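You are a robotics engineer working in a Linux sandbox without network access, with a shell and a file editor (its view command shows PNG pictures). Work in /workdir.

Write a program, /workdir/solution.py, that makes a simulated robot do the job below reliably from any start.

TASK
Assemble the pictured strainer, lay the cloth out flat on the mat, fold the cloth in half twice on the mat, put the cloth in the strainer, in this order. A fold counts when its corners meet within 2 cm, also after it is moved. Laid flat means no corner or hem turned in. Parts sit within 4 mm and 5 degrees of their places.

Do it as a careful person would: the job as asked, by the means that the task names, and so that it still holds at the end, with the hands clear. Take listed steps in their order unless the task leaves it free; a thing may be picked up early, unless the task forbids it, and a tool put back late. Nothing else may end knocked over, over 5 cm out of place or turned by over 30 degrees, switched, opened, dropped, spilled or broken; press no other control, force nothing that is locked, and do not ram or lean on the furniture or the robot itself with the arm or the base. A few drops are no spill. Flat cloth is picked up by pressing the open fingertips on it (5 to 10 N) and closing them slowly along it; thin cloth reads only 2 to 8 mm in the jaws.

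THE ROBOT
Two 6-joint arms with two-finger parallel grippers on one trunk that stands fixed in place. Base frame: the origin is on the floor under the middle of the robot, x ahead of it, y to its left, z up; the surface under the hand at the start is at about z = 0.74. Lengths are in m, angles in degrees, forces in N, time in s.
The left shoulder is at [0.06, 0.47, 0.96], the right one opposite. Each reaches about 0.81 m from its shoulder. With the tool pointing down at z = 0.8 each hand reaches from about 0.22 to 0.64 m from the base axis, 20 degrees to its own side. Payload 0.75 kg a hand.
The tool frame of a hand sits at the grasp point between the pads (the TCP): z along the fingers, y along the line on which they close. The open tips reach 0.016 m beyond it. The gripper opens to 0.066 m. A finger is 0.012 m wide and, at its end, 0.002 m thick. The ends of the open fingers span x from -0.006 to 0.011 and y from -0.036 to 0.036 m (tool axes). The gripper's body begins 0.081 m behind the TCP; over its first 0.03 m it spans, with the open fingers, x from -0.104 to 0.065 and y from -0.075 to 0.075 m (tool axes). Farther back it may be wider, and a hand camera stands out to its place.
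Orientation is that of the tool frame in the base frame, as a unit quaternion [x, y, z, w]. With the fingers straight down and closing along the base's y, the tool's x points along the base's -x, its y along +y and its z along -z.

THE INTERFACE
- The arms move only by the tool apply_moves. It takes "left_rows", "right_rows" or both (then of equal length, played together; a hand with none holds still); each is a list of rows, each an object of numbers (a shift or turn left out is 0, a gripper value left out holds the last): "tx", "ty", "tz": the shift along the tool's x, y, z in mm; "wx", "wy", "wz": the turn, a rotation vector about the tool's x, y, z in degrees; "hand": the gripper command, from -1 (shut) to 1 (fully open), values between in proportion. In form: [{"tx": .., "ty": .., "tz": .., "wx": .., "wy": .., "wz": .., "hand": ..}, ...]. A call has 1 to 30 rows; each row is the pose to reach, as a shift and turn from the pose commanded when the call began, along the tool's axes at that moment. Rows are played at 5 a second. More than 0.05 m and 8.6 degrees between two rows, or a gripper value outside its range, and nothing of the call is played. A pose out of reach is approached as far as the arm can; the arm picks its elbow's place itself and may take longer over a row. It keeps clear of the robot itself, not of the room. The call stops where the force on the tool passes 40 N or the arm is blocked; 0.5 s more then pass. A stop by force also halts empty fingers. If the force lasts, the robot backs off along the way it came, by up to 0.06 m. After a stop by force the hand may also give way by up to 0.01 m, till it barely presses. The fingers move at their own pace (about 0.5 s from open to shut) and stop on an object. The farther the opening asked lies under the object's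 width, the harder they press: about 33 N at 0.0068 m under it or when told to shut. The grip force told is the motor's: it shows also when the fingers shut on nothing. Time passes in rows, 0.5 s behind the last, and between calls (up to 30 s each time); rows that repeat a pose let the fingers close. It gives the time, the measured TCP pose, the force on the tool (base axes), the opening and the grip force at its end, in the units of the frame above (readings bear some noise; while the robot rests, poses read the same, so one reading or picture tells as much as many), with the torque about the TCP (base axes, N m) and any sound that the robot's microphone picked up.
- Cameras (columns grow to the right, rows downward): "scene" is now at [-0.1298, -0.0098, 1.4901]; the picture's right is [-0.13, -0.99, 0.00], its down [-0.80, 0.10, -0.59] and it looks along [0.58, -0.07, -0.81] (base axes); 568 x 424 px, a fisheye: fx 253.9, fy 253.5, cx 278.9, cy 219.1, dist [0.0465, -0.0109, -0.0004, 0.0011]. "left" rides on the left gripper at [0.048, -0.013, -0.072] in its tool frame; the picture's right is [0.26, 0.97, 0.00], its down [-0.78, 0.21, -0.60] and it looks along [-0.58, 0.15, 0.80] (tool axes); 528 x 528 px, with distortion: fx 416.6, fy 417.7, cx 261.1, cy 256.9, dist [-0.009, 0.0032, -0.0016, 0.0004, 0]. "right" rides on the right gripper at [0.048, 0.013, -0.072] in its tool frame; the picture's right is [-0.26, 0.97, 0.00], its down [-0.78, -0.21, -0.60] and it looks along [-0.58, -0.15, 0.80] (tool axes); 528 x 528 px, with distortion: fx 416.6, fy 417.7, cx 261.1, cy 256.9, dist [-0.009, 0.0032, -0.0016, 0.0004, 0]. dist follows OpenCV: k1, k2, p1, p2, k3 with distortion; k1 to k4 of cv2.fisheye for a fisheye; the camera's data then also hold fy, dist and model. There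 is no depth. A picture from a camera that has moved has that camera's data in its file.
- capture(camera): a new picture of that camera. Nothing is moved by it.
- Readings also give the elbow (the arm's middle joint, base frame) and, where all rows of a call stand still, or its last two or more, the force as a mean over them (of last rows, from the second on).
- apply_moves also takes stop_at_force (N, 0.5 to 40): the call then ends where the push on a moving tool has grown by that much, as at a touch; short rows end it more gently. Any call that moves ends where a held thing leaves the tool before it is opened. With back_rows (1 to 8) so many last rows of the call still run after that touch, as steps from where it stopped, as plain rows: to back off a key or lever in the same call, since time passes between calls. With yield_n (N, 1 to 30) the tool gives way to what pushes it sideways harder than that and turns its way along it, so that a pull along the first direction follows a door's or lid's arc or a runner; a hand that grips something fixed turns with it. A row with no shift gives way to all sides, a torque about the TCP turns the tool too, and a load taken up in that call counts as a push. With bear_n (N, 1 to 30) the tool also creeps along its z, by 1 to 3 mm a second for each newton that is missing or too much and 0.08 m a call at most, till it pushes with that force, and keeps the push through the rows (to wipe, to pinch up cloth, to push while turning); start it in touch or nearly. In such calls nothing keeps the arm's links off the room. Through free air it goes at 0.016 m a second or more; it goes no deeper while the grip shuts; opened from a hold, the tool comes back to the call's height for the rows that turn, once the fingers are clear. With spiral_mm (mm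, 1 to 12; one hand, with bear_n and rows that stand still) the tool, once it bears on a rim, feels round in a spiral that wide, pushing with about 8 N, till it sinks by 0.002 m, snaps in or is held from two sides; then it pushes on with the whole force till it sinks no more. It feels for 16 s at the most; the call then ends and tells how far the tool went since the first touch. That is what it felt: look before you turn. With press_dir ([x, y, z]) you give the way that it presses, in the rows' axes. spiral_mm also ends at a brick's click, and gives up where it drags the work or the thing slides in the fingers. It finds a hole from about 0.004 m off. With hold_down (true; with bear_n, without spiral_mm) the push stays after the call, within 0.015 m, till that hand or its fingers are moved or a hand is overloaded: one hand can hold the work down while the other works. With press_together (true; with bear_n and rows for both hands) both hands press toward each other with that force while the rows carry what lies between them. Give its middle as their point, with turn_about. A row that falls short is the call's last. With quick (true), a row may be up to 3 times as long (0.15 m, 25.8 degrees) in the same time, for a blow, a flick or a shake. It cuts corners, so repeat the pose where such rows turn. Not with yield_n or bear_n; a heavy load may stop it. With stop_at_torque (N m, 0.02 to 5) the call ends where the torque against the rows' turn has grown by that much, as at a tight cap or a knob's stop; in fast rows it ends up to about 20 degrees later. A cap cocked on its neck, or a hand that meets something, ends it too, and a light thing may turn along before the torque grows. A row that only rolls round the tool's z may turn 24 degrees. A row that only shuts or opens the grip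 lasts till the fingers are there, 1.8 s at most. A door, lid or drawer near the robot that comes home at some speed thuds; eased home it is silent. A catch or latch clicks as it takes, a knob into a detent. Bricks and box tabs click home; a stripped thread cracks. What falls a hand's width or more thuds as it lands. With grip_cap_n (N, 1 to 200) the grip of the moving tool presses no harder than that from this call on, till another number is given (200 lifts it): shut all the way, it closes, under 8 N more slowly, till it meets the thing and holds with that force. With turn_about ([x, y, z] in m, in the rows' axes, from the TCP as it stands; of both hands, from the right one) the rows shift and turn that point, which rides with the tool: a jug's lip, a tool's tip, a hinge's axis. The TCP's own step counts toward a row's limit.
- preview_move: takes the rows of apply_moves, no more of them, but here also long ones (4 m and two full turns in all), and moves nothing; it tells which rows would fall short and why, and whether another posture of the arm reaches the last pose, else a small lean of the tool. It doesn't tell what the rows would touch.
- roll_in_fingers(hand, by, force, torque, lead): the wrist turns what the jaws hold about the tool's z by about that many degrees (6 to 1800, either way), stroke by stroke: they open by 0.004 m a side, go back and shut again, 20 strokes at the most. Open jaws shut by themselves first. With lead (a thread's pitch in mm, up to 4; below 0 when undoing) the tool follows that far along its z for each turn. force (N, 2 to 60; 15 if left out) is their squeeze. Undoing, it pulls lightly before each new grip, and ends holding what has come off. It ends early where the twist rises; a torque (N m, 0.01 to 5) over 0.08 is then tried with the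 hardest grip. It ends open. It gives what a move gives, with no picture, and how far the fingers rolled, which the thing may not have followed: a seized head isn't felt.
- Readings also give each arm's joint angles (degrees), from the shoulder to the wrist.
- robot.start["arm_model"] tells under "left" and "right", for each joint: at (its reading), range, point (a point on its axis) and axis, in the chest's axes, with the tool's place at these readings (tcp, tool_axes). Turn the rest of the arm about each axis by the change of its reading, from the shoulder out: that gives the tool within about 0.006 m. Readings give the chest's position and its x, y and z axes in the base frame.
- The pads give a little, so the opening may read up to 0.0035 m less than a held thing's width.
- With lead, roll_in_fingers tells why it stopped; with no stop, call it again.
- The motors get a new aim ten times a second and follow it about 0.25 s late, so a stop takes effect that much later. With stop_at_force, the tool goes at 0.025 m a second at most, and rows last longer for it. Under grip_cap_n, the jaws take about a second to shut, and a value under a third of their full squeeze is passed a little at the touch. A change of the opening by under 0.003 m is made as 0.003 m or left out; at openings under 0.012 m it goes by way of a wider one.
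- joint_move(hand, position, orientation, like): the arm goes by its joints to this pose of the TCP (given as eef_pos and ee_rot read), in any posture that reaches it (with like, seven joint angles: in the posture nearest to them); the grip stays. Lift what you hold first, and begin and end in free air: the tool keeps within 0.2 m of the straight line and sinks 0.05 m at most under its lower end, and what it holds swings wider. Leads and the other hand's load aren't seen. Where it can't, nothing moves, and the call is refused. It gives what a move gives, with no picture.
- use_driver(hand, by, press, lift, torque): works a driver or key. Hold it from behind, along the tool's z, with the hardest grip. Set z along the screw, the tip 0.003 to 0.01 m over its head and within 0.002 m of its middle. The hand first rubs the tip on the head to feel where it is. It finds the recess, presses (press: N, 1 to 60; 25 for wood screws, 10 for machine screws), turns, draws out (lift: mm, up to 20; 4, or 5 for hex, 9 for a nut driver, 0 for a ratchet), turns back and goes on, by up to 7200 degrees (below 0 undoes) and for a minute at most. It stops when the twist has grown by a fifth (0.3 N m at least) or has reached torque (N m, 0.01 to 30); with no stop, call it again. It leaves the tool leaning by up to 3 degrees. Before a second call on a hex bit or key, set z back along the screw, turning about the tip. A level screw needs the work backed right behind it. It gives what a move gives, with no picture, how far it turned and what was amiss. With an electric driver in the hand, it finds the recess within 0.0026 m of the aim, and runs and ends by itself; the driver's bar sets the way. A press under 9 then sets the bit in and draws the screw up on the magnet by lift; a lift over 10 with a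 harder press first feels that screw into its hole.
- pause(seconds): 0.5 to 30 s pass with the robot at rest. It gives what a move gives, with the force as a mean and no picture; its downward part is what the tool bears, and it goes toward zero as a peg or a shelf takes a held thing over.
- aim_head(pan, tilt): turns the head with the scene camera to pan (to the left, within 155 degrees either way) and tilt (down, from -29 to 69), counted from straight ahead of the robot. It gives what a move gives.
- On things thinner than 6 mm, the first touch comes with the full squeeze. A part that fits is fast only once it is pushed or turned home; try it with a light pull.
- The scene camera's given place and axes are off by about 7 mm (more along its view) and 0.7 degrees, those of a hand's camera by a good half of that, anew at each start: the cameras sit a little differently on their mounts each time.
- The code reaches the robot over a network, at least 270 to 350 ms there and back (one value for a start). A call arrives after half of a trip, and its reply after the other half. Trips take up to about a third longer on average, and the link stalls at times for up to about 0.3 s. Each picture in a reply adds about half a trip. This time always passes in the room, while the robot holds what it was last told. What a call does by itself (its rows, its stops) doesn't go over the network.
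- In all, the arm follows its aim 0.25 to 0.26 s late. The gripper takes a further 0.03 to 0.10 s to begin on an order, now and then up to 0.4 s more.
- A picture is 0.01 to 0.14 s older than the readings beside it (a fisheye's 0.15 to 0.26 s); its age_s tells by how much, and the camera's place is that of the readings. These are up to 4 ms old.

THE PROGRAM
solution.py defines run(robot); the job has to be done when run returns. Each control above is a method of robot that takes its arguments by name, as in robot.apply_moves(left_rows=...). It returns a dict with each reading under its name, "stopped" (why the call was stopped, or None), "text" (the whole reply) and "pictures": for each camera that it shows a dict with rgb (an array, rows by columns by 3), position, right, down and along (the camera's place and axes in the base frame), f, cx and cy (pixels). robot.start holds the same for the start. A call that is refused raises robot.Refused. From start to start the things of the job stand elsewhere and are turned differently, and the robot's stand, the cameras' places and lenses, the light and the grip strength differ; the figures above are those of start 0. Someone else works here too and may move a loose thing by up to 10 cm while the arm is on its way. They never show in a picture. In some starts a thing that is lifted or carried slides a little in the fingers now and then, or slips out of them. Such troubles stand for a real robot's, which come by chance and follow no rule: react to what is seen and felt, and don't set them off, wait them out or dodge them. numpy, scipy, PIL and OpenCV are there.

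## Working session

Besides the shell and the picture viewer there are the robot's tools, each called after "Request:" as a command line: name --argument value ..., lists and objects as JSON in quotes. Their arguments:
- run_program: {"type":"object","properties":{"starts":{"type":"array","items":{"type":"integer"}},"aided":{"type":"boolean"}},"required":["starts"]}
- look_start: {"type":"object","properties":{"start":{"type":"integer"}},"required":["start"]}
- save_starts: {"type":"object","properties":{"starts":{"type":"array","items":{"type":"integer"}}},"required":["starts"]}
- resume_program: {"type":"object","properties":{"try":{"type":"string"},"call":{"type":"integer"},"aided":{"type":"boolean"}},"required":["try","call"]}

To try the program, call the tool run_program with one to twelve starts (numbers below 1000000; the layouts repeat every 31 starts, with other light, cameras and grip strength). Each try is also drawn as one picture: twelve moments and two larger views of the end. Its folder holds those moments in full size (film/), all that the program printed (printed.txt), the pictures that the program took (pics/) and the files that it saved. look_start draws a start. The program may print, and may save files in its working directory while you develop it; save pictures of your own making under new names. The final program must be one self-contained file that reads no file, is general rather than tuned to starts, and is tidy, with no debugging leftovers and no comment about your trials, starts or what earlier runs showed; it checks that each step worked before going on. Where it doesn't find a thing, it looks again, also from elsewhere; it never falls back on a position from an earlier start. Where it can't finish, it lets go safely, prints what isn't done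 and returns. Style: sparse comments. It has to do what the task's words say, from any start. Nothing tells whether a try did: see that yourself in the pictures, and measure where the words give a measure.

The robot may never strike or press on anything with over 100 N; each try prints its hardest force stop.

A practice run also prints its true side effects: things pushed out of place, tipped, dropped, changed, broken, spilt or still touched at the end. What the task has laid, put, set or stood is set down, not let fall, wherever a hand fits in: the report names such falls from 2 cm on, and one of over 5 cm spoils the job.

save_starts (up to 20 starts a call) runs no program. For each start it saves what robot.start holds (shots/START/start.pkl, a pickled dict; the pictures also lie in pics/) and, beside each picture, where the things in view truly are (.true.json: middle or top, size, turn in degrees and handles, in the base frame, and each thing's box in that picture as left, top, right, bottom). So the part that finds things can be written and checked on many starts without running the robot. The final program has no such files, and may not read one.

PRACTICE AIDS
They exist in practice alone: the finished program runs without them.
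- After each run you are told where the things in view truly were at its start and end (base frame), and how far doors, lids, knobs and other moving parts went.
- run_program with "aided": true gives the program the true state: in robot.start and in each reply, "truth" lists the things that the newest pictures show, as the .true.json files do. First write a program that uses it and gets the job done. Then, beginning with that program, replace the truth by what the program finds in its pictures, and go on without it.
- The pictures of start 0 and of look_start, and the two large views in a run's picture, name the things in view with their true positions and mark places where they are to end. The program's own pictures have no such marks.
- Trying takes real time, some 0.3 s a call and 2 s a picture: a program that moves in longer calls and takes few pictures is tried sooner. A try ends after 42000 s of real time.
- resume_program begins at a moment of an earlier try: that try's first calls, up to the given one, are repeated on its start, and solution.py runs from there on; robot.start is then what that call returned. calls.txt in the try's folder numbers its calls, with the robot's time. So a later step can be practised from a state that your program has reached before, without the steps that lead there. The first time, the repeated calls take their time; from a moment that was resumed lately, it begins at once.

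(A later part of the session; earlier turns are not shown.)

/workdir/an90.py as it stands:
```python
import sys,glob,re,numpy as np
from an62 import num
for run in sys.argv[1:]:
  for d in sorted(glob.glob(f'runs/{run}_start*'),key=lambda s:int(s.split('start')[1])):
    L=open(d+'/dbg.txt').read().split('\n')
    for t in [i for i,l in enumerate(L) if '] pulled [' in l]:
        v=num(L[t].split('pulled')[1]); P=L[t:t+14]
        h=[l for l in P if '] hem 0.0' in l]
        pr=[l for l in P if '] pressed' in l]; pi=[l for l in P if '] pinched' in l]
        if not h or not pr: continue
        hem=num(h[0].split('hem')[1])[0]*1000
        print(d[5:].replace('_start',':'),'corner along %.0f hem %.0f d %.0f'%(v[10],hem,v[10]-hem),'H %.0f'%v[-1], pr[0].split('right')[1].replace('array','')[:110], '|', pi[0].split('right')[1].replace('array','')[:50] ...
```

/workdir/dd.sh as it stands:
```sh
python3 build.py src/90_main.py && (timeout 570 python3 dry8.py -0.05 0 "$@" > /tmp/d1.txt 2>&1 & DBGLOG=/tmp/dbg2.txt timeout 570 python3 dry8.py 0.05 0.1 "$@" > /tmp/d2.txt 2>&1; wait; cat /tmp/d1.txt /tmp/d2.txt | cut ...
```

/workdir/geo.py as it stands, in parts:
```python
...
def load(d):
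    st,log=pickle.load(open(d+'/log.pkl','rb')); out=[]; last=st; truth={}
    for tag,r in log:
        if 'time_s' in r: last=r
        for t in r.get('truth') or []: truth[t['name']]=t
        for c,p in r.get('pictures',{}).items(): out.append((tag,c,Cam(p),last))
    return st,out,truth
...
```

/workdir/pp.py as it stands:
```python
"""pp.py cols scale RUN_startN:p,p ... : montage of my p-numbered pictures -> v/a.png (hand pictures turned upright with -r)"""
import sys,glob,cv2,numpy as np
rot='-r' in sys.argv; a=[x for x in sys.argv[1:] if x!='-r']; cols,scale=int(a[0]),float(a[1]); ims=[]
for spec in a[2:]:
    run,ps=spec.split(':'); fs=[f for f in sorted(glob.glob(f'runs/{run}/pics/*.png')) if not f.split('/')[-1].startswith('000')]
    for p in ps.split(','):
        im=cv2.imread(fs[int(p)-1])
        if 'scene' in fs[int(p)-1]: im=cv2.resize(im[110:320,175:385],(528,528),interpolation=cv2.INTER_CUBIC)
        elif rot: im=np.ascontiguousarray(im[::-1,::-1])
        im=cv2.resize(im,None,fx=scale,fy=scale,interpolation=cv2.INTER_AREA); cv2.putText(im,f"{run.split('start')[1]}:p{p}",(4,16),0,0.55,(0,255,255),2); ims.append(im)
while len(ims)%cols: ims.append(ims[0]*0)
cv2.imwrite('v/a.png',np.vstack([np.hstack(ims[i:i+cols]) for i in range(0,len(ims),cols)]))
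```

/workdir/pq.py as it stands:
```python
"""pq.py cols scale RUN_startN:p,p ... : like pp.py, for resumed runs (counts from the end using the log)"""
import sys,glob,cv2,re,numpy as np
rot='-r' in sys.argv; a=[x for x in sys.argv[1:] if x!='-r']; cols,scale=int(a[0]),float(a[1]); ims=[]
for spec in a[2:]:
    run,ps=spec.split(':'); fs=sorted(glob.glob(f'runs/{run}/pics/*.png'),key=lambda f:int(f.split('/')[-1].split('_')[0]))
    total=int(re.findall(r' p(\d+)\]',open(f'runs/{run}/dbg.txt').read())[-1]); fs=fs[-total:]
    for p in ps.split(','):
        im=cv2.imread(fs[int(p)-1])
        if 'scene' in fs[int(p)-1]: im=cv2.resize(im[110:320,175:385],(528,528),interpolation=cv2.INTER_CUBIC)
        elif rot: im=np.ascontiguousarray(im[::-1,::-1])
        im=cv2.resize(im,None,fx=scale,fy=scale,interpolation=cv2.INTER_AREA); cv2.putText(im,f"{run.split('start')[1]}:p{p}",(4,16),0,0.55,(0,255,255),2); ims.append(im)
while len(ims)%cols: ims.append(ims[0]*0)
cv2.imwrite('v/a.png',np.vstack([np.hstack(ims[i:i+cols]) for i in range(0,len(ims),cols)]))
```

```bash
cd /workdir && sh dd.sh two
```

```text
-0.05 two True rows 187 cpu 1.8 {'jump': 0.159, 'gap': 0.01}
-0.05 two_l True rows 169 cpu 1.7 {'jump': 0.179, 'gap': 0.011}
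-0.05 two_r True rows 172 cpu 1.9 {'jump': 0.187, 'gap': 0.011}
-0.05 two_f True rows 167 cpu 1.7 {'jump': 0.225, 'gap': 0.016}
-0.05 two_n True rows 167 cpu 1.6 {'jump': 0.203, 'gap': 0.013}
-0.05 two_back False rows 104 cpu 0.8 {'jump': 0.131, 'gap': 0.01}
0.0 two True rows 160 cpu 1.3 {'jump': 0.22, 'gap': 0.019}
0.0 two_l True rows 166 cpu 1.2 {'jump': 0.205, 'gap': 0.017}
0.0 two_r True rows 170 cpu 1.2 {'jump': 0.238, 'gap': 0.014}
0.0 two_f True rows 168 cpu 1.3 {'jump': 0.216, 'gap': 0.021}
0.0 two_n True rows 171 cpu 1.3 {'jump': 0.22, 'gap': 0.012}
0.0 two_back False rows 89 cpu 0.6 {'jump': 0.22, 'gap': 0.025}
0.05 two True rows 161 cpu 1.3 {'jump': 0.207, 'gap': 0.045}
0.05 two_l True rows 166 cpu 1.4 {'jump': 0.2, 'gap': 0.013}
0.05 two_r True rows 170 cpu 1.3 {'jump': 0.199, 'gap': 0.015}
0.05 two_f True rows 202 cpu 1.4 {'jump': 0.226, 'gap': 0.045}
0.05 two_n True rows 177 cpu 1.2 {'jump': 0.189, 'gap': 0.045}
0.05 two_back False rows 86 cpu 0.6 {'jump': 0.204, 'gap': 0.015}
0.1 two True rows 164 cpu 1.3 {'jump': 0.225, 'gap': 0.04}
0.1 two_l True rows 167 cpu 1.3 {'jump': 0.365, 'gap': 0.012}
0.1 two_r True rows 171 cpu 1.2 {'jump': 0.221, 'gap': 0.03}
0.1 two_f True rows 168 cpu 1.4 {'jump': 0.226, 'gap': 0.01}
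0.1 two_n True rows 176 cpu 1.2 {'jump': 0.191, 'gap': 0.04}
0.1 two_back False rows 85 cpu 0.7 {'jump': 0.225, 'gap': 0.014}
```

```bash
cd /workdir && python3 build.py src/90_main.py && cp -r src src_v070
```

```text
(no output)
```

Request:
run_program --starts '[201,217,219,220,221,222,223,231]' --aided true

```text
start 201: the program ran to its end; ended at 889 s after 459 calls; force stops 0; side effects: none; picture: runs/070_start201/film.png
truly, at the start (base frame, m): bearer rail middle [0.557, -0.347, 0.757], turned -93.0 degrees; bearer rail middle [0.614, -0.312, 0.757], turned -91.0 degrees; bearer rail middle [0.648, -0.32, 0.757], turned -90.0 degrees; strainer middle [0.375, 0.356, 0.758], turned -86.0 degrees; cloth middle [0.566, 0.329, 0.757], its own corners [[0.644, 0.415, 0.741], [0.633, 0.318, 0.746], [0.521, 0.264, 0.741], [0.547, 0.348, 0.784]], 30% lying open; mat top [0.453, 0.0, 0.744], turned 90.0 degrees; strain sieve top [0.375, 0.356, 0.751], turned -86.0 degrees
truly, at the end (base frame, m): bearer rail middle [0.324, -0.325, 0.791], turned -90.0 degrees; bearer rail middle [0.399, -0.326, 0.791], turned -90.0 degrees; bearer rail middle [0.473, -0.326, 0.791], turned -90.0 degrees; strainer middle [0.398, -0.325, 0.809], turned -90.0 degrees; cloth middle [0.394, -0.324, 0.807], its own corners [[0.323, -0.375, 0.815], [0.319, -0.377, 0.81], [0.316, -0.376, 0.81], [0.32, -0.376, 0.807]], 26% lying open; mat top [0.453, 0.0, 0.744], turned 90.0 degrees; strain sieve top [0.398, -0.325, 0.802], turned -90.0 degrees; stoneware dish middle [0.398, -0.325, 0.765], turned -90.0 degrees

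start 217: the program crashed; ended at 398 s after 235 calls; force stops 0; side effects: none; picture: runs/070_start217/film.png
truly, at the start (base frame, m): bearer rail middle [0.568, -0.399, 0.757], turned -91.0 degrees; bearer rail middle [0.756, -0.447, 0.757], turned -93.0 degrees; bearer rail middle [0.659, -0.173, 0.757], turned -86.0 degrees; strainer middle [0.387, 0.274, 0.758], turned -86.0 degrees; cloth middle [0.605, 0.208, 0.757], its own corners [[0.647, 0.301, 0.741], [0.632, 0.202, 0.741], [0.604, 0.084, 0.748], [0.618, 0.283, 0.747]], 27% lying open; mat top [0.453, -0.05, 0.744], turned 90.0 degrees; strain sieve top [0.387, 0.274, 0.751], turned -86.0 degrees
truly, at the end (base frame, m): bearer rail middle [0.323, -0.374, 0.791], turned -90.0 degrees; bearer rail middle [0.472, -0.373, 0.791], turned -90.0 degrees; bearer rail middle [0.397, -0.373, 0.791], turned -90.0 degrees; strainer middle [0.393, -0.305, 0.818], turned -91.0 degrees; cloth middle [0.605, 0.208, 0.757], its own corners [[0.647, 0.301, 0.741], [0.632, 0.202, 0.741], [0.604, 0.084, 0.748], [0.618, 0.283, 0.747]], 27% lying open; mat top [0.453, -0.05, 0.744], turned 90.0 degrees; strain sieve top [0.393, -0.305, 0.811], turned -91.0 degrees; stoneware dish middle [0.398, -0.374, 0.765], turned -90.0 degrees
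Traceback (most recent call last):
  File "solution.py", line 2876, in run
    fn(Recorder(robot))
    ~~^^^^^^^^^^^^^^^^^
  File "solution.py", line 3076, in run
    sieve = assemble(rig, mat)
  File "solution.py", line 1511, in assemble
    if not work.persist(work.set_sieve):
           ~~~~~~~~~~~~^^^^^^^^^^^^^^^^
  File "solution.py", line 1185, in persist
    if step(*arguments):
       ~~~~^^^^^^^^^^^^
  File "solution.py", line 1502, in set_sieve
    self.sieve, done = self.inspect([SIEVE, SIEVE_RIM], SIEVE_SEAT)
                       ~~~~~~~~~~~~^^^^^^^^^^^^^^^^^^^^^^^^^^^^^^^^
  File "solution.py", line 1263, in inspect
    views = self.side_views((self.dish @ seat)[:3, 3] + UP * 0.02)
  File "solution.py", line 1139, in side_views
    dish, agree = fit([DISH_RIM], views, self.dish, ON_TABLE, (0.008, 0.004, 0.002), self.fixed()[1:])
                  ~~~^^^^^^^^^^^^^^^^^^^^^^^^^^^^^^^^^^^^^^^^^^^^^^^^^^^^^^^^^^^^^^^^^^^^^^^^^^^^^^^^^
  File "solution.py", line 304, in fit
    x = least_squares(residuals, x, max(0.5, reach * 250), 3)
  File "solution.py", line 107, in least_squares
    r = residuals(x)
  File "solution.py", line 300, in residuals
    return np.concatenate([misfit(view, S, edges) for (_, view), edges in zip(pairs, seen)]) / 1.5
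           ~~~~~~~~~~~~~~^^^^^^^^^^^^^^^^^^^^^^^^^^^^^^^^^^^^^^^^^^^^^^^^^^^^^^^^^^^^^^^^^^^
ValueError: need at least one array to concatenate

start 219: the program ran to its end; ended at 1266 s after 613 calls; force stops 0; side effects: none; picture: runs/070_start219/film.png
truly, at the start (base frame, m): bearer rail middle [0.565, -0.299, 0.757], turned -91.0 degrees; bearer rail middle [0.603, -0.27, 0.757], turned -90.0 degrees; bearer rail middle [0.685, -0.237, 0.757], turned -92.0 degrees; strainer middle [0.386, 0.444, 0.758], turned -179.0 degrees; cloth middle [0.571, 0.336, 0.757], its own corners [[0.643, 0.421, 0.741], [0.642, 0.331, 0.744], [0.532, 0.228, 0.742], [0.58, 0.382, 0.762]], 27% lying open; mat top [0.453, 0.05, 0.744], turned 90.0 degrees; strain sieve top [0.386, 0.444, 0.751], turned -179.0 degrees
truly, at the end (base frame, m): bearer rail middle [0.323, -0.274, 0.791], turned -90.0 degrees; bearer rail middle [0.399, -0.275, 0.791], turned -90.0 degrees; bearer rail middle [0.472, -0.275, 0.791], turned -90.0 degrees; strainer middle [0.399, -0.275, 0.809], turned 90.0 degrees; cloth middle [0.396, -0.269, 0.808], its own corners [[0.339, -0.342, 0.808], [0.318, -0.303, 0.803], [0.315, -0.31, 0.809], [0.339, -0.343, 0.807]], 26% lying open; mat top [0.453, 0.05, 0.744], turned 90.0 degrees; strain sieve top [0.399, -0.275, 0.802], turned -90.0 degrees; stoneware dish middle [0.398, -0.275, 0.765], turned -90.0 degrees

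start 220: the program ran to its end; ended at 994 s after 505 calls; force stops 0; side effects: none; picture: runs/070_start220/film.png
truly, at the start (base frame, m): bearer rail middle [0.552, -0.363, 0.757], turned -89.0 degrees; bearer rail middle [0.601, -0.381, 0.757], turned -90.0 degrees; bearer rail middle [0.692, -0.368, 0.757], turned -91.0 degrees; strainer middle [0.378, 0.307, 0.758], turned 7.0 degrees; cloth middle [0.599, 0.244, 0.757], its own corners [[0.668, 0.329, 0.741], [0.64, 0.242, 0.741], [0.576, 0.154, 0.741], [0.602, 0.232, 0.781]], 29% lying open; mat top [0.453, -0.05, 0.744], turned 90.0 degrees; strain sieve top [0.378, 0.307, 0.751], turned 7.0 degrees; stoneware dish middle [0.398, -0.375, 0.765], turned -90.0 degrees
truly, at the end (base frame, m): bearer rail middle [0.323, -0.375, 0.791], turned -90.0 degrees; bearer rail middle [0.398, -0.375, 0.791], turned -90.0 degrees; bearer rail middle [0.472, -0.374, 0.791], turned -90.0 degrees; strainer middle [0.398, -0.375, 0.809], turned -90.0 degrees; cloth middle [0.393, -0.374, 0.806], its own corners [[0.322, -0.433, 0.804], [0.323, -0.437, 0.803], [0.329, -0.435, 0.809], [0.325, -0.435, 0.807]], 26% lying open; mat top [0.453, -0.05, 0.744], turned 90.0 degrees; strain sieve top [0.398, -0.375, 0.802], turned -90.0 degrees; stoneware dish middle [0.398, -0.375, 0.765], turned -90.0 degrees

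start 221: the program ran to its end; ended at 1163 s after 572 calls; force stops 0; side effects: none; picture: runs/070_start221/film.png
truly, at the start (base frame, m): bearer rail middle [0.549, -0.298, 0.757], turned -89.0 degrees; bearer rail middle [0.6, -0.284, 0.757], turned -87.0 degrees; bearer rail middle [0.706, -0.346, 0.757], turned -76.0 degrees; strainer middle [0.381, 0.453, 0.758], turned 7.0 degrees; cloth middle [0.604, 0.359, 0.758], its own corners [[0.682, 0.435, 0.741], [0.678, 0.334, 0.741], [0.567, 0.3, 0.741], [0.618, 0.408, 0.765]], 28% lying open; mat top [0.453, 0.05, 0.744], turned 90.0 degrees; strain sieve top [0.381, 0.453, 0.751], turned 7.0 degrees; leaflet middle [0.728, 0.028, 0.873], turned -90.0 degrees
truly, at the end (base frame, m): bearer rail middle [0.323, -0.274, 0.791], turned -90.0 degrees; bearer rail middle [0.398, -0.273, 0.791], turned -90.0 degrees; bearer rail middle [0.473, -0.274, 0.791], turned -90.0 degrees; strainer middle [0.398, -0.273, 0.809], turned -90.0 degrees; cloth middle [0.396, -0.273, 0.81], its own corners [[0.327, -0.325, 0.809], [0.318, -0.308, 0.812], [0.316, -0.326, 0.807], [0.321, -0.33, 0.807]], 25% lying open; mat top [0.453, 0.05, 0.744], turned 90.0 degrees; strain sieve top [0.398, -0.273, 0.802], turned -90.0 degrees; stoneware dish middle [0.398, -0.275, 0.765], turned -90.0 degrees

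start 222: the program ran to its end; ended at 1308 s after 702 calls; force stops 0; side effects: none; picture: runs/070_start222/film.png
truly, at the start (base frame, m): bearer rail middle [0.554, -0.361, 0.757], turned -89.0 degrees; bearer rail middle [0.635, -0.387, 0.757], turned -93.0 degrees; bearer rail middle [0.71, -0.41, 0.757], turned 96.0 degrees; strainer middle [0.372, 0.295, 0.758], turned -94.0 degrees; cloth middle [0.617, 0.239, 0.763], its own corners [[0.661, 0.328, 0.741], [0.643, 0.229, 0.741], [0.601, 0.123, 0.746], [0.646, 0.312, 0.765]], 22% lying open; mat top [0.453, -0.05, 0.744], turned 90.0 degrees; strain sieve top [0.372, 0.295, 0.751], turned -94.0 degrees; stoneware dish middle [0.398, -0.375, 0.765], turned -90.0 degrees
truly, at the end (base frame, m): bearer rail middle [0.324, -0.373, 0.791], turned -90.0 degrees; bearer rail middle [0.398, -0.374, 0.791], turned -90.0 degrees; bearer rail middle [0.474, -0.374, 0.791], turned 90.0 degrees; strainer middle [0.399, -0.373, 0.809], turned -90.0 degrees; cloth middle [0.398, -0.372, 0.806], its own corners [[0.332, -0.423, 0.816], [0.324, -0.432, 0.804], [0.322, -0.432, 0.806], [0.334, -0.43, 0.809]], 27% lying open; mat top [0.453, -0.05, 0.744], turned 90.0 degrees; strain sieve top [0.399, -0.373, 0.802], turned -90.0 degrees; stoneware dish middle [0.398, -0.375, 0.765], turned -90.0 degrees

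start 223: the program ran to its end; ended at 1031 s after 546 calls; force stops 0; side effects: none; picture: runs/070_start223/film.png
truly, at the start (base frame, m): bearer rail middle [0.552, -0.373, 0.757], turned -87.0 degrees; bearer rail middle [0.603, -0.385, 0.757], turned -89.0 degrees; bearer rail middle [0.682, -0.332, 0.757], turned -92.0 degrees; strainer middle [0.375, 0.322, 0.758], turned 84.0 degrees; cloth middle [0.613, 0.262, 0.758], its own corners [[0.685, 0.328, 0.741], [0.648, 0.24, 0.741], [0.573, 0.196, 0.749], [0.603, 0.34, 0.757]], 23% lying open; mat top [0.453, -0.05, 0.744], turned 90.0 degrees; strain sieve top [0.375, 0.322, 0.751], turned 84.0 degrees
truly, at the end (base frame, m): bearer rail middle [0.323, -0.374, 0.791], turned -90.0 degrees; bearer rail middle [0.398, -0.375, 0.791], turned -90.0 degrees; bearer rail middle [0.473, -0.374, 0.791], turned -90.0 degrees; strainer middle [0.398, -0.373, 0.809], turned 90.0 degrees; cloth middle [0.388, -0.375, 0.807], its own corners [[0.319, -0.429, 0.816], [0.322, -0.438, 0.803], [0.318, -0.432, 0.803], [0.315, -0.437, 0.808]], 26% lying open; mat top [0.453, -0.05, 0.744], turned 90.0 degrees; strain sieve top [0.398, -0.373, 0.802], turned -90.0 degrees; stoneware dish middle [0.398, -0.375, 0.765], turned -90.0 degrees

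start 231: the program ran to its end; ended at 1459 s after 711 calls; force stops 0; side effects: none; picture: runs/070_start231/film.png
truly, at the start (base frame, m): bearer rail middle [0.567, -0.297, 0.757], turned -89.0 degrees; bearer rail middle [0.612, -0.285, 0.757], turned -88.0 degrees; bearer rail middle [0.657, -0.259, 0.757], turned -87.0 degrees; strainer middle [0.379, 0.383, 0.758], turned 1.0 degrees; cloth middle [0.57, 0.337, 0.757], its own corners [[0.643, 0.421, 0.741], [0.642, 0.331, 0.744], [0.532, 0.228, 0.742], [0.58, 0.382, 0.762]], 27% lying open; mat top [0.453, 0.05, 0.744], turned 90.0 degrees; strain sieve top [0.379, 0.383, 0.751], turned 1.0 degrees; stoneware dish middle [0.398, -0.275, 0.765], turned -90.0 degrees
truly, at the end (base frame, m): bearer rail middle [0.323, -0.275, 0.791], turned -90.0 degrees; bearer rail middle [0.398, -0.275, 0.791], turned -90.0 degrees; bearer rail middle [0.473, -0.274, 0.791], turned -90.0 degrees; strainer middle [0.397, -0.274, 0.809], turned -90.0 degrees; cloth middle [0.413, 0.034, 0.747], its own corners [[0.467, -0.111, 0.753], [0.488, -0.093, 0.75], [0.47, 0.181, 0.754], [0.463, 0.16, 0.763]], 53% lying open; mat top [0.453, 0.05, 0.744], turned 90.0 degrees; strain sieve top [0.397, -0.274, 0.802], turned -90.0 degrees; stoneware dish middle [0.398, -0.275, 0.765], turned -90.0 degrees
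```

```bash
cd /workdir; python3 an79.py 070 | cut -c1-220; python3 an88.py 070 | cut -c1-200; python3 an90.py 070 | tr -s ' ' | cut -c1-50,130-230; tail -60 runs/070_start217/dbg.txt | head -42 | cut -c1-220
```

```text
070:201 f [  4   3] h [  0  -3] | al [  1   5  -3  -1] out [ -2   0   7  -0] z [  5   8   6  12] 11 | al [ -0   4   0  -4] out [ -0   0   1  -1] z13 8
070:219 f [ -1  -0] h [  4  -3] | al [-11 -11  11  17] out [ 10   9 -14  -9] z [  2   4   1   1] 33 | al [-11 -11  11  14] out [ 17  16 -23 -16] z 7 45
070:220 f [ -2  -1] h [ -0  -3] | al [  4   2  -3  -2] out [ -3  -4   3   4] z [  1   3   4   5] 9 | al [  1   2  -1  -5] out [  2  -2   0  -0] z 7 8
070:221 f [-11  -3] h [ -8 -23] | al [  5  -4 -14   4] out [ -3   3   4 -14] z [  3   7   8   5] 25 | al [  3  -2  -8   2] out [  0   4  -0 -17] z10 22
070:222 f [  3   4] h [  4  -2] | al [  3   6  -8  -3] out [ -1   1   1  -6] z [  2   4   7  13] 14 | al [  4   6  -6  -4] out [  1   1  -1  -8] z14 16
070:223 f [  2  -0] h [  2   1] | al [ -1   1  -5   4] out [ -0  -3   9   0] z [  1   2   1  11] 15 | al [ -4   0   3  -0] out [  3  -2   2  -6] z14 16
070:231 no fold 2
070:201 H-21 [ 30 115] [  0  -8   9] | f -1 [-26 -21] [  2  -3] | f -0 [-18 -13] [ -3  -7] | f  4 [ -8  -4] [  9  -0] | f  0 [ -6  -4] [  8   1]
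070:219 H-28 [ 30 113] [  0   2   2] | f -1 [-24 -14] [ -9 -13] | f -1 [-17  -7] [ -6  -9] | f 11 [  4  13] [ -8 -15] | f -2 [ 21  28] [-23 -18]
070:220 H-14 [ 29 115] [ -1  -8  10] | f -1 [-26 -21] [  4   2] | f -2 [-18 -12] [ -1  -5] | f -2 [ -6  -5] [  6   3] | f -4 [ -5  -4] [  7   7]
070:221 H-27 [ 26 116] [  7  -8   5] | f -3 [-23 -35] [ -2   5] | f -3 [-17 -30] [ -3   3] | f -2 [-18 -19] [  4  10] | f -4 [-14   4] [  4 -14]
070:222 H-15 [ 30 106] [  0   2   9] | f -3 [-31 -20] [ -4  -8] | f -2 [-23 -12] [ -5 -11] | f -3 [-12 -30] [ -3 -12] | f -4 [-12  -7] [  1  -6]
070:223 H-14 [ 28 115] [ -3   2   2] | f  0 [-27 -16] [ -7 -12] | f  2 [-21 -10] [ -4 -10] | f 10 [-13  -1] [  7  -4] | f 12 [ -5   4] [ 10   2]
070:201 corner along 33 hem 30 d 3 H -21 ', ([ 0.7 0.0054, ([ 2.4, -0.9, 1.7]))] [40]
070:219 corner along 17 hem 30 d -14 H -27 ', ([ 0 ', 0.0, ([ 2.7, -0.3, 4.1]))] [40]
070:219 corner along 18 hem 30 d -12 H -28 ', ([0., 0.0026, ([3.4, 0.1, 4. ]))] [46]
070:220 corner along 34 hem 29 d 5 H -15 ', ([ 1.8, 0.005, ([ 1.3, -1. , 1.8]))] [40]
070:221 corner along 22 hem 26 d -4 H -28 ', ([ 1. ', 0.0017, ([ 2.7, -0.5, 2.9]))] [40]
070:222 corner along 30 hem 30 d 0 H -15 ', ([ 0.8, 0.002, ([-1.8, -0.3, 1.8]))] [40]
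070:223 corner along 27 hem 28 d -1 H -14 ', ([ 1.', 0.002, ([1.2, 0.8, 2. ]))] [40]
[159 272s p40] carried False 0.0 [0. 0. 0. 0. 0. 0.]
[166 284s p41] sieve 0.5581012 0.8 [0.3924 0.1503 0.744 ] 3.9887 [{'name': 'strainer', 'centre': [0.389, 0.149, 0.761], 'size': [0.216, 0.216, 0.036], 'yaw': -86.0, 'tilt': 2, 'foot_top_z': [0.74, 0.783]}]
[168 287s p42] sieve 0.88480175 1.0 [0.3931 0.1502 0.74  ] 3.8075 [{'name': 'strainer', 'centre': [0.389, 0.149, 0.761], 'size': [0.216, 0.216, 0.036], 'yaw': -86.0, 'tilt': 2, 'foot_top_z': [0.74, 0.783]}]
[170 290s p43] sieve again 0.8696 [-1.5  0.5 -0.  -0.  -0.  -0.3]
[172 294s p43] at grasp [ 0.4  0.1  0.3  0.1 -0.   0.2] 0.0237 0.024
[173 295s p43] gripped 0.0066 [ 0.3  0.4 -0.5 -0.   0.1  0.2]
[174 297s p43] STOPPED stopped in row 5 (left hand): the held thing left the tool; the commanded pose is now the measured one
[174 297s p43] carried False 0.0 [0. 0. 0. 0. 0. 0.]
[181 310s p44] sieve 0.5712924 0.8667 [0.3923 0.148  0.744 ] 4.4117 [{'name': 'strainer', 'centre': [0.389, 0.146, 0.761], 'size': [0.216, 0.216, 0.036], 'yaw': -86.0, 'tilt': 2, 'foot_top_z': [0.74, 0.783]}]
[183 312s p45] sieve 0.901235 0.9853 [0.3931 0.1479 0.74  ] 4.2427 [{'name': 'strainer', 'centre': [0.389, 0.146, 0.761], 'size': [0.216, 0.216, 0.036], 'yaw': -86.0, 'tilt': 2, 'foot_top_z': [0.74, 0.783]}]
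[185 316s p46] sieve again 0.913 [-1.2  0.4 -0.  -0.  -0.  -0.3]
[187 320s p46] at grasp [-0.6  0.8  1.3  0.1 -0.   0.2] 0.0237 0.024
[188 321s p46] gripped 0.0066 [-0.2  0.8  0.8 -0.1  0.  -0. ]
[189 325s p46] carried True 0.0066 [-0.9  2.9 -5.9  0.5  0.5  0.1]
[196 339s p47] sieve 0.6592839 1.0 [0.3907 0.0051 0.744 ] 0.2595 [{'name': 'strainer', 'centre': [0.388, 0.003, 0.762], 'size': [0.216, 0.216, 0.036], 'yaw': -90.0, 'tilt': 0, 'foot_top_z': [0.744, 0.78]}]
[198 342s p48] sieve again 1.0 [ 0.2 -1.  -0.  -0.   0.   0.2]
[204 350s p48] at grasp [ 0.3 -0.5  0.1 -0.2 -0.1  0.1] 0.0237 0.024
[205 352s p48] gripped 0.0066 [ 0.3 -0.1  0.  -0.2 -0.1  0.1]
[211 364s p50] side dish 2 0.3636 [-0.3 -0.1  0.   0.  -0.  -0.5]
[211 364s p50] held 0.1918 [ -3.7 -48.8  -2.7   0.9   2.6  -3.4]
[216 371s p52] side dish 2 0.34 [-0.2 -0.   0.   0.  -0.  -0.5]
[216 371s p52] held 0.1647 [ -4.5 -40.7  -1.4   0.4   3.1  -4.6]
[221 377s p54] side dish 2 0.28 [-0.1  0.   0.   0.  -0.  -0.4]
[221 377s p54] held 0.1774 [ -4.2 -42.4  -1.7   0.6   2.9  -4.6]
[226 383s p56] side dish 2 0.3131 [-0.1  0.   0.   0.  -0.  -0.5]
[226 383s p56] held 0.1847 [ -4.5 -41.8  -1.7   1.    3.2  -4.7]
[231 389s p58] side dish 2 0.3301 [-0.1 -0.1  0.   0.  -0.  -0.5]
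[231 389s p58] held 0.156 [ -4.2 -39.   -1.7   0.7   3.1  -4.8]
[231 389s p58] GAVE UP 0.0066
[232 393s p58] STOPPED right hand out of reach, approached as far as the arm can: row 7 (row 7: the arm would meet the other arm; short by 0.007 m and 0.0 degrees)
[235 398s p58] Traceback (most recent call last):
  File "solution.py", line 2876, in run
    fn(Recorder(robot))
    ~~^^^^^^^^^^^^^^^^^
  File "solution.py", line 3076, in run
    sieve = assemble(rig, mat)
  File "solution.py", line 1511, in assemble
    if not work.persist(work.set_sieve):
           ~~~~~~~~~~~~^^^^^^^^^^^^^^^^
  File "solution.py", line 1185, in persist
    if step(*arguments):
       ~~~~^^^^^^^^^^^^
```

```bash
cd /workdir && cat src/50_assembly.py
```

```text
# ---------------------------------------------------------------- assembling

SQUARE_IN_HAND = np.r_[0.004, 0.008, 0.003, np.radians([4, 0.5, 2])]
IN_HAND = np.r_[0.004, 0.008, 0.003, np.radians([4, 12, 2])]
NEAR_SEAT = np.r_[0.004, 0.004, 0.004, np.radians([2, 6, 1.5])]
VIEW_ERROR = np.r_[0.002, 0.002, 0.0005, np.radians([0.05, 0.05, 0.3])]
# A part that is held up is rubbed to and fro: x and y in mm, heading in degrees.
RUBS = [(4.5, 0, 0), (-5.5, 0, 0.8), (3, 5, 0), (6.5, 0, 0.8)]
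BODY = HAND.points[HAND.points[:, 2] < -0.075]


def finger_points(opening):
    return np.array([[x * (0.006 + 0.15 * back), side * (opening / 2 + outer * (0.002 + 0.42 * back)), TIP - back]
                     for back in np.arange(0, 0.07, 0.004) for side in (1, -1) for x in (1, -1) for outer in (0, 1)])


def clearance(points, obstacles):
    return min([1] + [shape.distance(S, points) for shape, S in obstacles])


def plan_grasp(arm, middle, looks, thickness, depth, rolls, obstacles, tilt=0):
    """The most upright reachable tool pose astride a bar that keeps the hand off the obstacles, and its opening; or None."""
    best = np.inf, None
    for look, roll, pitch in itertools.product(looks, rolls, range(-24, 25, 6)):
        cost = abs(roll) / 8 + abs(pitch) / 12
        R = turn(toward(look) * np.radians(tilt + roll)) @ tool_down(look, pitch)
        T = pose(middle + R[:, 2] * (depth - TIP), R)
        opening = thickness * (np.cos(np.radians(roll)) + abs(np.sin(np.radians(roll)))) + 0.012
        T = shifted(T, UP * max(0, TABLE + 0.0005 - apply(T, finger_points(opening))[:, 2].min()))
        if cost > best[0] or any(arm.reach(S, margin=4) is None for S in (T, shifted(T, UP * 0.07), backed(T, 0.09))):
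            continue
        room = clearance(apply(T, np.r_[finger_points(opening), BODY, BODY - [0, 0, 0.03]]), obstacles)
        cost += 700 * max(0, 0.004 - room) + abs(arm.reach(T)[5]) / 10
        if room > 0 and cost < best[0]:
            best = cost, (T, opening)
    return best[1]


def squared(held):
    """A held rail's pose once its bar lies flat against the pads."""
    across = max((side * held[:3, axis] for side in (1, -1) for axis in (0, 2)), key=lambda v: v[1])
    R = turn(unit(np.cross(across, [0, 1, 0])) * np.arccos(np.clip(across[1], -1, 1))) @ held[:3, :3]
    return pose(apply(held, BAR) * [1, 0, 1] - R @ BAR, R)


def offset(shape, A, B):
    return norm(apply(A, shape.points) - apply(B, shape.points)).max()


class Assembly:
    def __init__(self, rig, mat):
        self.rig, self.mat = rig, mat
        self.dish = None
        self.filled = []
        self.loose = []
        self.notch_heading = None
        self.held = None
        self.taken_from = None
        self.sieve = None
        self.side_turns = [0, -30]
        self.doubts = 0

    def fixed(self):
        return [(DISH, self.dish)] + [(RAIL, self.dish @ seat) for seat in self.filled]

    def ground(self, p):
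        return MAT_TOP if square_distance(self.mat, p) < MAT_HALF else TABLE

    def stand_by(self):
        self.rig.go({self.rig.left: pose([0.3, self.mat[1, 3] + 0.2, 1.0], tool_down(-65, 10))})

    def side_views(self, target):
        """The left hand's pictures from two sides of the dish, each trued on its rim. They renew its pose while no sieve hides it."""
        rig = self.rig
        yaw = next((yaw for yaw in (-62, -70, -78) if rig.vantage(rig.left, target, yaw, 15, 0.37, 0) is not None), -86)
        self.side_turns.reverse()
        views = sum((rig.look_at(rig.left, target, yaw + turned, 15, 0.37, 0) for turned in self.side_turns), [])
        dish, agree = fit([DISH_RIM], views, self.dish, ON_TABLE, (0.008, 0.004, 0.002), self.fixed()[1:])
        dbg('side dish', len(views), agree, mm(difference(dish, self.dish)))  # DBG
        if agree > 0.25 and len(self.filled) < 3:
            self.dish = dish
        for view in views:
            dish, agree = fit([DISH_RIM], [view], self.dish, VIEW_ERROR, (0.006, 0.003, 0.002), self.fixed()[1:])
            if agree > 0.25:
                view.T = self.dish @ inverse(dish) @ view.T
        return views

    def close_on(self, arm, part, grasp, opening, widths):
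        """Go down to the grasp and shut; returns the part's pose in the hand, or comes back up without it."""
        rig = self.rig
        rig.move(arm, backed(grasp, 0.035), width=opening)
        rig.settle([arm], 0.0012, 0.7, 3)
        if rig.move(arm, grasp, step=0.012) and (rig.settle([arm], 0.0022, 0.7, 2) or rig.arrived(arm, 0.005, 2)):
            dbg('at grasp', mm(difference(arm.tool(), grasp)), arm.width, opening)  # DBG
            rig.grip([arm], 0)
            dbg('gripped', arm.width, mm(difference(arm.tool(), grasp)))  # DBG
            if widths[0] < arm.width < widths[1]:
                rig.holding = [arm]
                if part[2, 3] < MAT_TOP + 0.005:
                    self.taken_from = part
                self.held = inverse(arm.tool()) @ part
                return self.held
            rig.grip([arm], opening)
        rig.move(arm, backed(grasp, 0.09))

    def let_go(self, arm, opening):
        self.rig.holding = []
        self.rig.grip([arm], opening)
        self.rig.move(arm, backed(arm.tool(arm.goal), 0.04), step=0.015)
        self.rig.rise(arm, 0.07, FULL_OPEN)

    def put_back(self, arm):
        """Stand a part that did not go in where it was taken from."""
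        if arm.width > 0.003:
            place = self.taken_from @ inverse(self.held)
            if self.rig.move(arm, shifted(place, UP * max(0, arm.tool(arm.goal)[2, 3] - place[2, 3])), step=0.025):
                self.rig.move(arm, place, step=0.008)

    def persist(self, step, *arguments):
        """Repeat a step until it works."""
        for _ in range(10):
            dbg_time()  # DBG
            try:
                if step(*arguments):
                    return True
            except (Failed, self.rig.robot.Refused):
                dbg('TROUBLE', traceback.format_exc())  # DBG
                self.loose, self.sieve = [], None
                for arm in self.rig.holding:
                    with contextlib.suppress(Failed):
                        self.put_back(arm)
                    self.let_go(arm, 0.03)
        return False

    def measure_held(self, shapes, held, target):
        """The held part's pose in the right hand, or None if it is not seen there."""
        views, tool = self.side_views(target), self.rig.right.tool()
        best, square = (0, None), shapes == [RAIL] and self.rig.right.width < 0.0165
        if square:
            held = squared(held)
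        for slide, tilt in itertools.product((0, -0.02, 0.02), (0, -0.12, 0.12)):
            guess = tool @ pose([slide, 0, 0], turn([0, tilt, 0])) @ held
            part, agree = fit(shapes, views, guess, SQUARE_IN_HAND if square else IN_HAND, others=self.fixed())
            best = max(best, (agree, part), key=lambda b: b[0])
            if agree > 0.6:
                break
        dbg('held', best[0], best[1] is not None and mm(difference(best[1], tool @ held)))  # DBG
        return inverse(tool) @ best[1] if best[0] > 0.3 else None

    def lower_into(self, shapes, held, seat, hover):
        """Bring the held part over its seat, line it up and ease it in, or else put it back. True if it went in."""
        rig, arm = self.rig, self.rig.right
        for _ in range(5):
            if not rig.move(arm, shifted(self.dish @ seat, UP * hover) @ inverse(held), step=0.03) or arm.width < 0.003:
                break
            measured = self.measure_held(shapes, held, (self.dish @ seat)[:3, 3] + UP * 0.03)
            if measured is None:
                continue
            change = offset(shapes[0], held, measured)
            held = self.held = measured
            if change < 0.015:
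                if self.ease_in(held, self.dish @ seat):
                    return True
                rig.rise(arm, hover - (arm.tool(arm.goal) @ held)[2, 3] + (self.dish @ seat)[2, 3])
        dbg('GAVE UP', arm.width)  # DBG
        self.put_back(arm)
        return False

    def ease_in(self, held, seat):
        """Straight down, kept in line by the readings until just above the notches, and then by feel. False if the part is held up."""
        rig, arm = self.rig, self.rig.right
        trim, rubs = np.zeros(6), iter(RUBS)

        def go(height, nudges=(0,), step=0.006):
            poses = (nudged(shifted(seat, UP * height), trim + nudge) @ inverse(held) for nudge in nudges)
            if not rig.move(arm, *poses, step=step) or arm.width < 0.003:
                raise Failed('the part was lost')
            dbg('eased', height, len(nudges), mm(difference(arm.tool() @ held, seat)))  # DBG
            return difference(arm.tool() @ held, seat)

        with contextlib.suppress(Failed):
            for aim in (0.023, 0.0195, 0.016, 0.013, 0.0105):
                error = go(aim) - np.r_[0, 0, aim, 0, 0, 0]
                if aim < 0.018 and error[2] > 0.003:
                    return False
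                trim -= 0.8 * error if aim > 0.018 else np.where(np.abs(error) > [0.0002, 0.0004, 1, 1, 1, 0.002], 0.7 * error, 0)
            height = aim
            while height > 0.0014:
                aim = max(height - 0.005, -0.001)
                height = go(aim)[2]
                if height > max(aim + 0.002, 0.0014):
                    rub = next(rubs, None)
                    if rub is None:
                        break
                    nudge = np.r_[rub[0] / 1000, rub[1] / 1000, 0, 0, 0, np.radians(rub[2])]
                    height = go(height - 0.003, (0, nudge, -nudge, 0), 0.0025)[2]
            return height < 0.002
        return False

    def inspect(self, shapes, seat):
        """Where the released part is seen (None if not near its seat), and whether it sits in the seat."""
        views = self.side_views((self.dish @ seat)[:3, 3] + UP * 0.02)
        for x, z in ((0, 0), (0, 0.008), (0.012, 0.008), (-0.012, 0.008)):
            part, agree = fit(shapes, views, shifted(self.dish @ seat, [x, 0, z]), NEAR_SEAT, others=self.fixed())
            if agree > 0.35:
                break
        dbg('inspect', agree, mm(difference(part, self.dish @ seat)), offset(shapes[0], part, self.dish @ seat))  # DBG
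        return (part, offset(shapes[0], part, self.dish @ seat) < 0.0042) if agree > 0.35 else (None, False)

    # ------------------------------------------------------------ rails

    def survey(self):
        rig = self.rig
        rig.park()
        self.dish, views = find_dish(rig, self.filled)
        for yaw, shift in ((-90, 0.0), (90, 0.05)):
            views += rig.look_at(rig.right, [0.65, self.dish[1, 3] + shift, TABLE], yaw, -15, 0.42, -0.2)
        self.loose = sorted(rails_on_table(views, self.dish, self.mat, 3 - len(self.filled), self.fixed()),
                            key=lambda T: (not on_its_feet(T), T[0, 3]))
        if len(self.loose) + len(self.filled) < 3:
            over_mat = (rig.look_at(rig.right, self.mat[:3, 3] - [0.05, 0, 0], yaw, lean, 0.34, -0.2) for yaw, lean in ((10, -15), (80, -15)))
            fallen = rail_on_mat(sum(over_mat, []), self.mat)
            if fallen is None:
                rig.park(rig.right)
                views = views[:1] + self.side_views(self.dish[:3, 3] + UP * 0.05)
                fallen = rail_on_dish(views, self.dish, self.mat, self.fixed() + [(RAIL, T) for T in self.loose])
            self.loose[:0] = [] if fallen is None else [fallen]
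        dbg('true rails', [(t['centre'], t['yaw']) for t in truth('bearer rail') or []])  # DBG

    def rail_grasp(self, rail, obstacles):
        """A grasp on the rail's middle or else on an end; also its opening."""
        look = wrap(heading(rail[:, 1]) - 90, 180) - 90
        tilt = np.degrees(np.arctan2(np.cross(UP, rail[:3, 2]) @ toward(look), rail[2, 2]))
        for along in (0, -0.131, 0.131):
            grasp = plan_grasp(self.rig.right, apply(rail, BAR + [0, along, 0]), [look], 0.016, 0.0085, range(-44, 45, 4), obstacles,
                               0.6 * wrap(tilt, 90))
            if grasp:
                return grasp
        raise Failed('a rail lies out of reach')

    def well_held(self):
        """Whether the rail is held from above by its middle. Caught by its edges, it may turn flat in the fingers at any time."""
        if self.rig.right.width < 0.0165:
            self.held = squared(self.held)
        return abs(self.held[1, 2]) < 0.42 and self.held[2, 2] < 0 and abs(self.held[0, 3]) < 0.06

    def stand(self, obstacles):
        """Stand the held rail where the hand can take it from above, and return its pose there."""
        rig, arm = self.rig, self.rig.right
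        start, carried = arm.tool(arm.goal), np.r_[apply(self.held, RAIL.points), finger_points(0.03), BODY]
        for x in sorted(np.arange(0.16, 0.35, 0.01), key=lambda x: abs(x - 0.25)):
            place = pose(self.dish[:3, 3] + [x, -0.02, 0], spin(0 if (start @ self.held)[1, 1] > 0 else 180))
            end = place @ inverse(self.held)
            if arm.reach(end) is not None and all(clearance(apply(backed(end, back), carried), obstacles) > 0.012 for back in (0, 0.03)):
                break
        else:
            raise Failed('there is no room for the rail')
        for height in np.arange(0.01, 0.1, 0.015):
            route = [pose(at(T[:3, 3], max(start[2, 3], end[2, 3]) + height), T[:3, :3]) for T in (start, end)]
            swept = (apply(nudged(route[0], difference(*route[::-1]) * s), carried) for s in np.linspace(0, 1, 12))
            if all(clearance(points, obstacles) > 0.004 for points in swept):
                break
        dbg('stand', height, end[:3, 2], end[:3, 3])  # DBG
        if rig.move(arm, *route, step=0.012) and not self.well_held():
            rig.move(arm, place @ inverse(self.held), step=0.005)
            dbg('stood', arm.width, mm(difference(arm.tool(), end)))  # DBG
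            self.let_go(arm, 0.032)
            return place

    def meeting(self, place):
        """Poses in which the left hand takes the rail by its top from the right one, and in which it stands it at the place."""
        left, right = self.rig.arms
        for (y, roll), along, end, look, yaw in itertools.product(((0, 45), (0, 60), (0, 30), (0, 85), (0.06, 85), (-0.06, 95)),
                                                                  (0.06, -0.06, 0.08, -0.08), (90, -90), (90, -90), (0, 180)):
            rail = pose([0.42, y, 0.93], turn([-np.radians(roll), 0, 0]) @ spin(end))
            grip = pose(BAR + [0, along, 0.0075], tool_down(look))
            giving, taking, standing = rail @ inverse(self.held), rail @ grip, place @ pose([0, 0, 0], spin(yaw)) @ grip
            joints = [arm.reach(T, margin=6) for arm, T in ((left, taking), (right, giving), (left, standing), (left, backed(taking, 0.09)))]
            if all(q is not None for q in joints) and abs(joints[0][5] - joints[2][5]) < 2.6 and arm_gap({left: joints[0], right: joints[1]}) > 0.01:
                dbg('meeting', along, roll, end, look, yaw)  # DBG
                return giving, grip, standing
        raise Failed('the hands cannot pass the rail')

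    def hand_over(self):
        """A rail that fell on its side is passed to the left hand, which stands it on the mat. Returns its pose there."""
        rig, (left, right) = self.rig, self.rig.arms
        place = pose([self.mat[0, 3] - 0.09, 0.6 * self.mat[1, 3], MAT_TOP])
        rig.park(left)
        if not (rig.rise(right, 0.09) and rig.move(right, pose(at(self.dish[:3, 3], 0.93), right.tool(right.goal)[:3, :3]))):
            return None
        self.well_held()
        giving, grip, standing = self.meeting(place)
        rig.go({right: giving}, None)
        rig.settle([right], 0.002, 1, 2)
        rail = right.tool() @ self.held
        rig.go({left: backed(rail @ grip, 0.09)})
        if right.width < 0.011 or self.close_on(left, rail, rail @ grip, 0.036, (0.011, 0.025)) is None:
            self.put_back(right)
            return self.let_go(right, 0.03)
        self.let_go(right, 0.036)
        rig.holding, self.taken_from = [left], place
        rig.park(right)
        rig.go({left: shifted(standing, UP * 0.1)}, None)
        stood = rig.move(left, shifted(standing, UP * 0.012), step=0.02) and left.width > 0.011
        if stood:
            rig.settle([left], 0.0015, 0.7, 2)
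            rig.move(left, standing, step=0.005, force=-3 * UP)
        dbg('stood', stood, left.width, mm(difference(left.tool(), standing)))  # DBG
        self.let_go(left, 0.032)
        rig.park(left)
        return place if stood else None

    def take_rail(self, rail, anew=2):
        """Pick the rail up; returns its pose in the hand, or None. One that is badly held is put down and taken anew."""
        rig, arm = self.rig, self.rig.right
        obstacles = self.fixed() + [(RAIL, T) for T in self.loose]
        rig.go({arm: backed(self.rail_grasp(rail, obstacles)[0], 0.09)})
        if self.ground(apply(rail, BAR)) == TABLE:
            spread, least = (ON_TABLE, 0.4) if rail[2, 3] < MAT_TOP + 0.005 and np.abs(rail[2, :3]).max() > 0.99 else (NEAR_SEAT, 0.1)
            seen, agree = fit([RAIL], [rig.look(arm)], rail, spread, (0.008, 0.004, 0.002), obstacles)
            dbg('rail again', agree, mm(difference(seen, rail)))  # DBG
            self.doubts = self.doubts + 1 if agree < least else 0
            if self.doubts in (1, 2):
                return None
            rail = rail if self.doubts else seen
        grasp, opening = self.rail_grasp(rail, obstacles)
        dbg('grasp', grasp[:3, 3], grasp[:3, 2], opening)  # DBG
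        if self.close_on(arm, rail, grasp, opening, (0.011, 0.025)) is None:
            return None
        if not self.well_held():
            place = self.stand(obstacles) if -self.held[2, 2] > abs(self.held[1, 2]) - 0.05 else self.hand_over()
            if rig.stopped or not rig.holding:
                return self.take_rail(place, anew - 1) if place is not None and anew else None
        if rig.rise(arm, max(TABLE + 0.072 - (arm.tool(arm.goal) @ self.held)[2, 3], 0.035)) and self.well_held():
            return self.held

    def set_rail(self, seat):
        """One try at the seat. A rail that is left askew in it is the next to be taken."""
        if not self.loose:
            self.survey()
        if not self.loose:
            return False
        self.stand_by()
        held = self.take_rail(self.loose.pop(0))
        went_in = held is not None and self.lower_into([RAIL], held, seat, 0.034)
        if self.rig.holding:
            self.let_go(self.rig.right, 0.03)
        rail, done = self.inspect([RAIL], seat) if went_in else (None, False)
        if done:
            self.filled.append(seat)
        else:
            self.loose = [] if rail is None else [rail] + self.loose
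        return done

    # ------------------------------------------------------------ sieve

    def sight_sieve(self, arm, place, distance=0.36):
        for _ in range(2):
            views = self.rig.look_at(arm, at(place, 0.776), arm.bearing(place), -18, distance, -0.2)
            sieve = find_sieve(views, place, self.ground(place)) if views else None
            if sieve is None or norm(sieve[:2, 3] - place[:2]) < 0.06:
                break
            place = sieve[:3, 3]
        return sieve

    def notch_side(self, sieve):
        """The sieve's pose with the notched walls on its y axis."""
        options, views = [sieve, sieve @ pose([0, 0, 0], spin(90))], []
        for yaw in (45, 80, 15):
            look = yaw + heading(sieve[:, 0])
            views += self.rig.look_at(self.rig.left, sieve[:3, 3] - toward(look) * 0.08, look, 12, 0.33, 0)
            contrasts = [notch_contrast(views, T) for T in options]
            dbg('notches', len(views), contrasts)  # DBG
            if abs(contrasts[0] - contrasts[1]) > 0.15:
                break
        return options[int(np.argmax(contrasts))]

    def take_sieve(self, arm, sieve, wall):
        """Grip the middle of a wall (its heading from the sieve's x); returns the sieve's pose in the hand, or None."""
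        def plan(sieve):
            looks = heading(sieve[:, 0]) + wall + np.array([90, -90])
            grasp = plan_grasp(arm, apply(sieve, toward(wall) * 0.1045 + UP * 0.026), looks, 0.012, 0.01, [0], [])
            if not grasp:
                raise Failed('the sieve stands out of reach')
            return grasp

        self.rig.go({arm: backed(plan(sieve)[0], 0.1)})
        seen, agree = fit([SIEVE_RIM], [self.rig.look(arm)], sieve, ON_TABLE, (0.006, 0.003, 0.002))
        dbg('sieve again', agree, mm(difference(seen, sieve)))  # DBG
        return self.close_on(arm, seen, *plan(seen), (0.003, 0.011)) if agree > 0.4 else None

    def fetch_sieve(self, place):
        """The left hand stands the sieve on the mat, where the right hand reaches it, with its notches along y."""
        rig, arm = self.rig, self.rig.left
        for shift in (0.33, 0.1, 0.5) if self.notch_heading is None else (0.05, 0.33, 0.5):
            sieve = self.sight_sieve(arm, self.mat[:3, 3] + [-0.06, shift, 0], 0.42)
            if sieve is not None:
                break
        else:
            return False
        if self.notch_heading is None:
            sieve = self.notch_side(sieve)
            rig.rise(arm, 0.06)
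        elif abs(wrap(heading(sieve[:, 0]) - self.notch_heading, 180)) > 45:
            sieve = sieve @ pose([0, 0, 0], spin(90))
        if norm(apply(sieve, [0, 0.1, 0]) - arm.shoulder) > norm(apply(sieve, [0, -0.1, 0]) - arm.shoulder) or sieve[1, 1] < -0.8:
            sieve = sieve @ pose([0, 0, 0], spin(180))
        held = self.take_sieve(arm, sieve, 90)
        if held is None:
            return False
        start, high = arm.tool(arm.goal) @ held, MAT_TOP + 0.035
        clear = at([place[0, 3], self.mat[1, 3] + 0.03], high)
        turns = [pose(clear, spin(a)) for a in np.linspace(heading(start[:, 0]), heading(place[:, 0]), 5)]
        route = [shifted(start, UP * 0.04)] + turns + [shifted(place, UP * 0.035)]
        carried = rig.move(arm, *(T @ inverse(held) for T in route), step=0.025)
        dbg('carried', carried, arm.width, mm(difference(arm.tool(), arm.tool(arm.goal))))  # DBG
        self.notch_heading = heading((arm.tool() @ held)[:, 0])
        if carried:
            rig.move(arm, place @ inverse(held), step=0.007, force=-2 * UP)
        self.let_go(arm, 0.026)
        return carried

    def set_sieve(self):
        """One try at the sieve. One that is left askew on the rails is taken from there at the next."""
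        rig, arm = self.rig, self.rig.right
        middle, sieve, self.sieve = self.mat[:3, 3], self.sieve, None
        place = pose([middle[0] - 0.065, np.clip(0, middle[1] - 0.05, middle[1] + 0.05), MAT_TOP], self.dish[:3, :3])
        if sieve is None:
            rig.park()
            if self.fetch_sieve(place):
                rig.park(rig.left)
                sieve = self.sight_sieve(arm, place[:3, 3])
        else:
            self.stand_by()
        held = None if sieve is None else self.take_sieve(arm, sieve, 180)
        if held is None:
            return False
        if rig.rise(arm, TABLE + 0.095 - (arm.tool() @ held)[2, 3]):
            self.lower_into([SIEVE, SIEVE_RIM], held, SIEVE_SEAT, 0.04)
        self.let_go(arm, 0.024)
        self.sieve, done = self.inspect([SIEVE, SIEVE_RIM], SIEVE_SEAT)
        return done


def assemble(rig, mat):
    """Returns the sieve's pose."""
    work = Assembly(rig, mat)
    if not all(work.persist(work.set_rail, seat) for seat in RAIL_SEATS):
        raise Failed('a rail could not be set into its notches')
    if not work.persist(work.set_sieve):
        raise Failed('the sieve could not be set on the rails')
    rig.park()
    return work.dish @ SIEVE_SEAT
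```

```bash
cd /workdir && python3 pq.py 3 0.8 070_start217:47,48,49,50,51,57 && python3 - <<'E'
import pickle,numpy as np
s,calls,notes=pickle.load(open('runs/070_start217/log.pkl','rb'))
n=0
for name,k,r in calls:
    if isinstance(r,str): continue
    n+=1
    if n>=203:
        t=[x for x in (r.get('truth') or []) if x['name']=='strainer']
        print(n,name,round(r['time_s']),r['right_eef_pos'],r['right_width'],[(x['centre'],x['yaw'],x['tilt']) for x in t],r.get('stopped'))
E
```

```text
203 apply_moves 349 [0.2875, -0.0024, 0.783] 0.0237 [([0.389, -0.081, 0.762], -90.0, 0)] None
204 apply_moves 350 [0.286, -0.0034, 0.7789] 0.0237 [([0.389, -0.081, 0.762], -90.0, 0)] None
205 apply_moves 352 [0.286, -0.003, 0.7788] 0.0066 [([0.388, -0.081, 0.762], -90.0, 0)] None
206 apply_moves 353 [0.2849, -0.0043, 0.8618] 0.0066 [([0.386, -0.081, 0.837], -90.0, 4)] None
207 apply_moves 357 [0.2931, -0.375, 0.8613] 0.0066 [([0.397, -0.458, 0.838], -90.0, 4)] None
208 apply_moves 362 [0.2923, -0.3758, 0.8612] 0.0066 [([0.396, -0.458, 0.838], -90.0, 4)] NoneTraceback (most recent call last):
  File "<stdin>", line 9, in <module>
KeyError: 'time_s'
```

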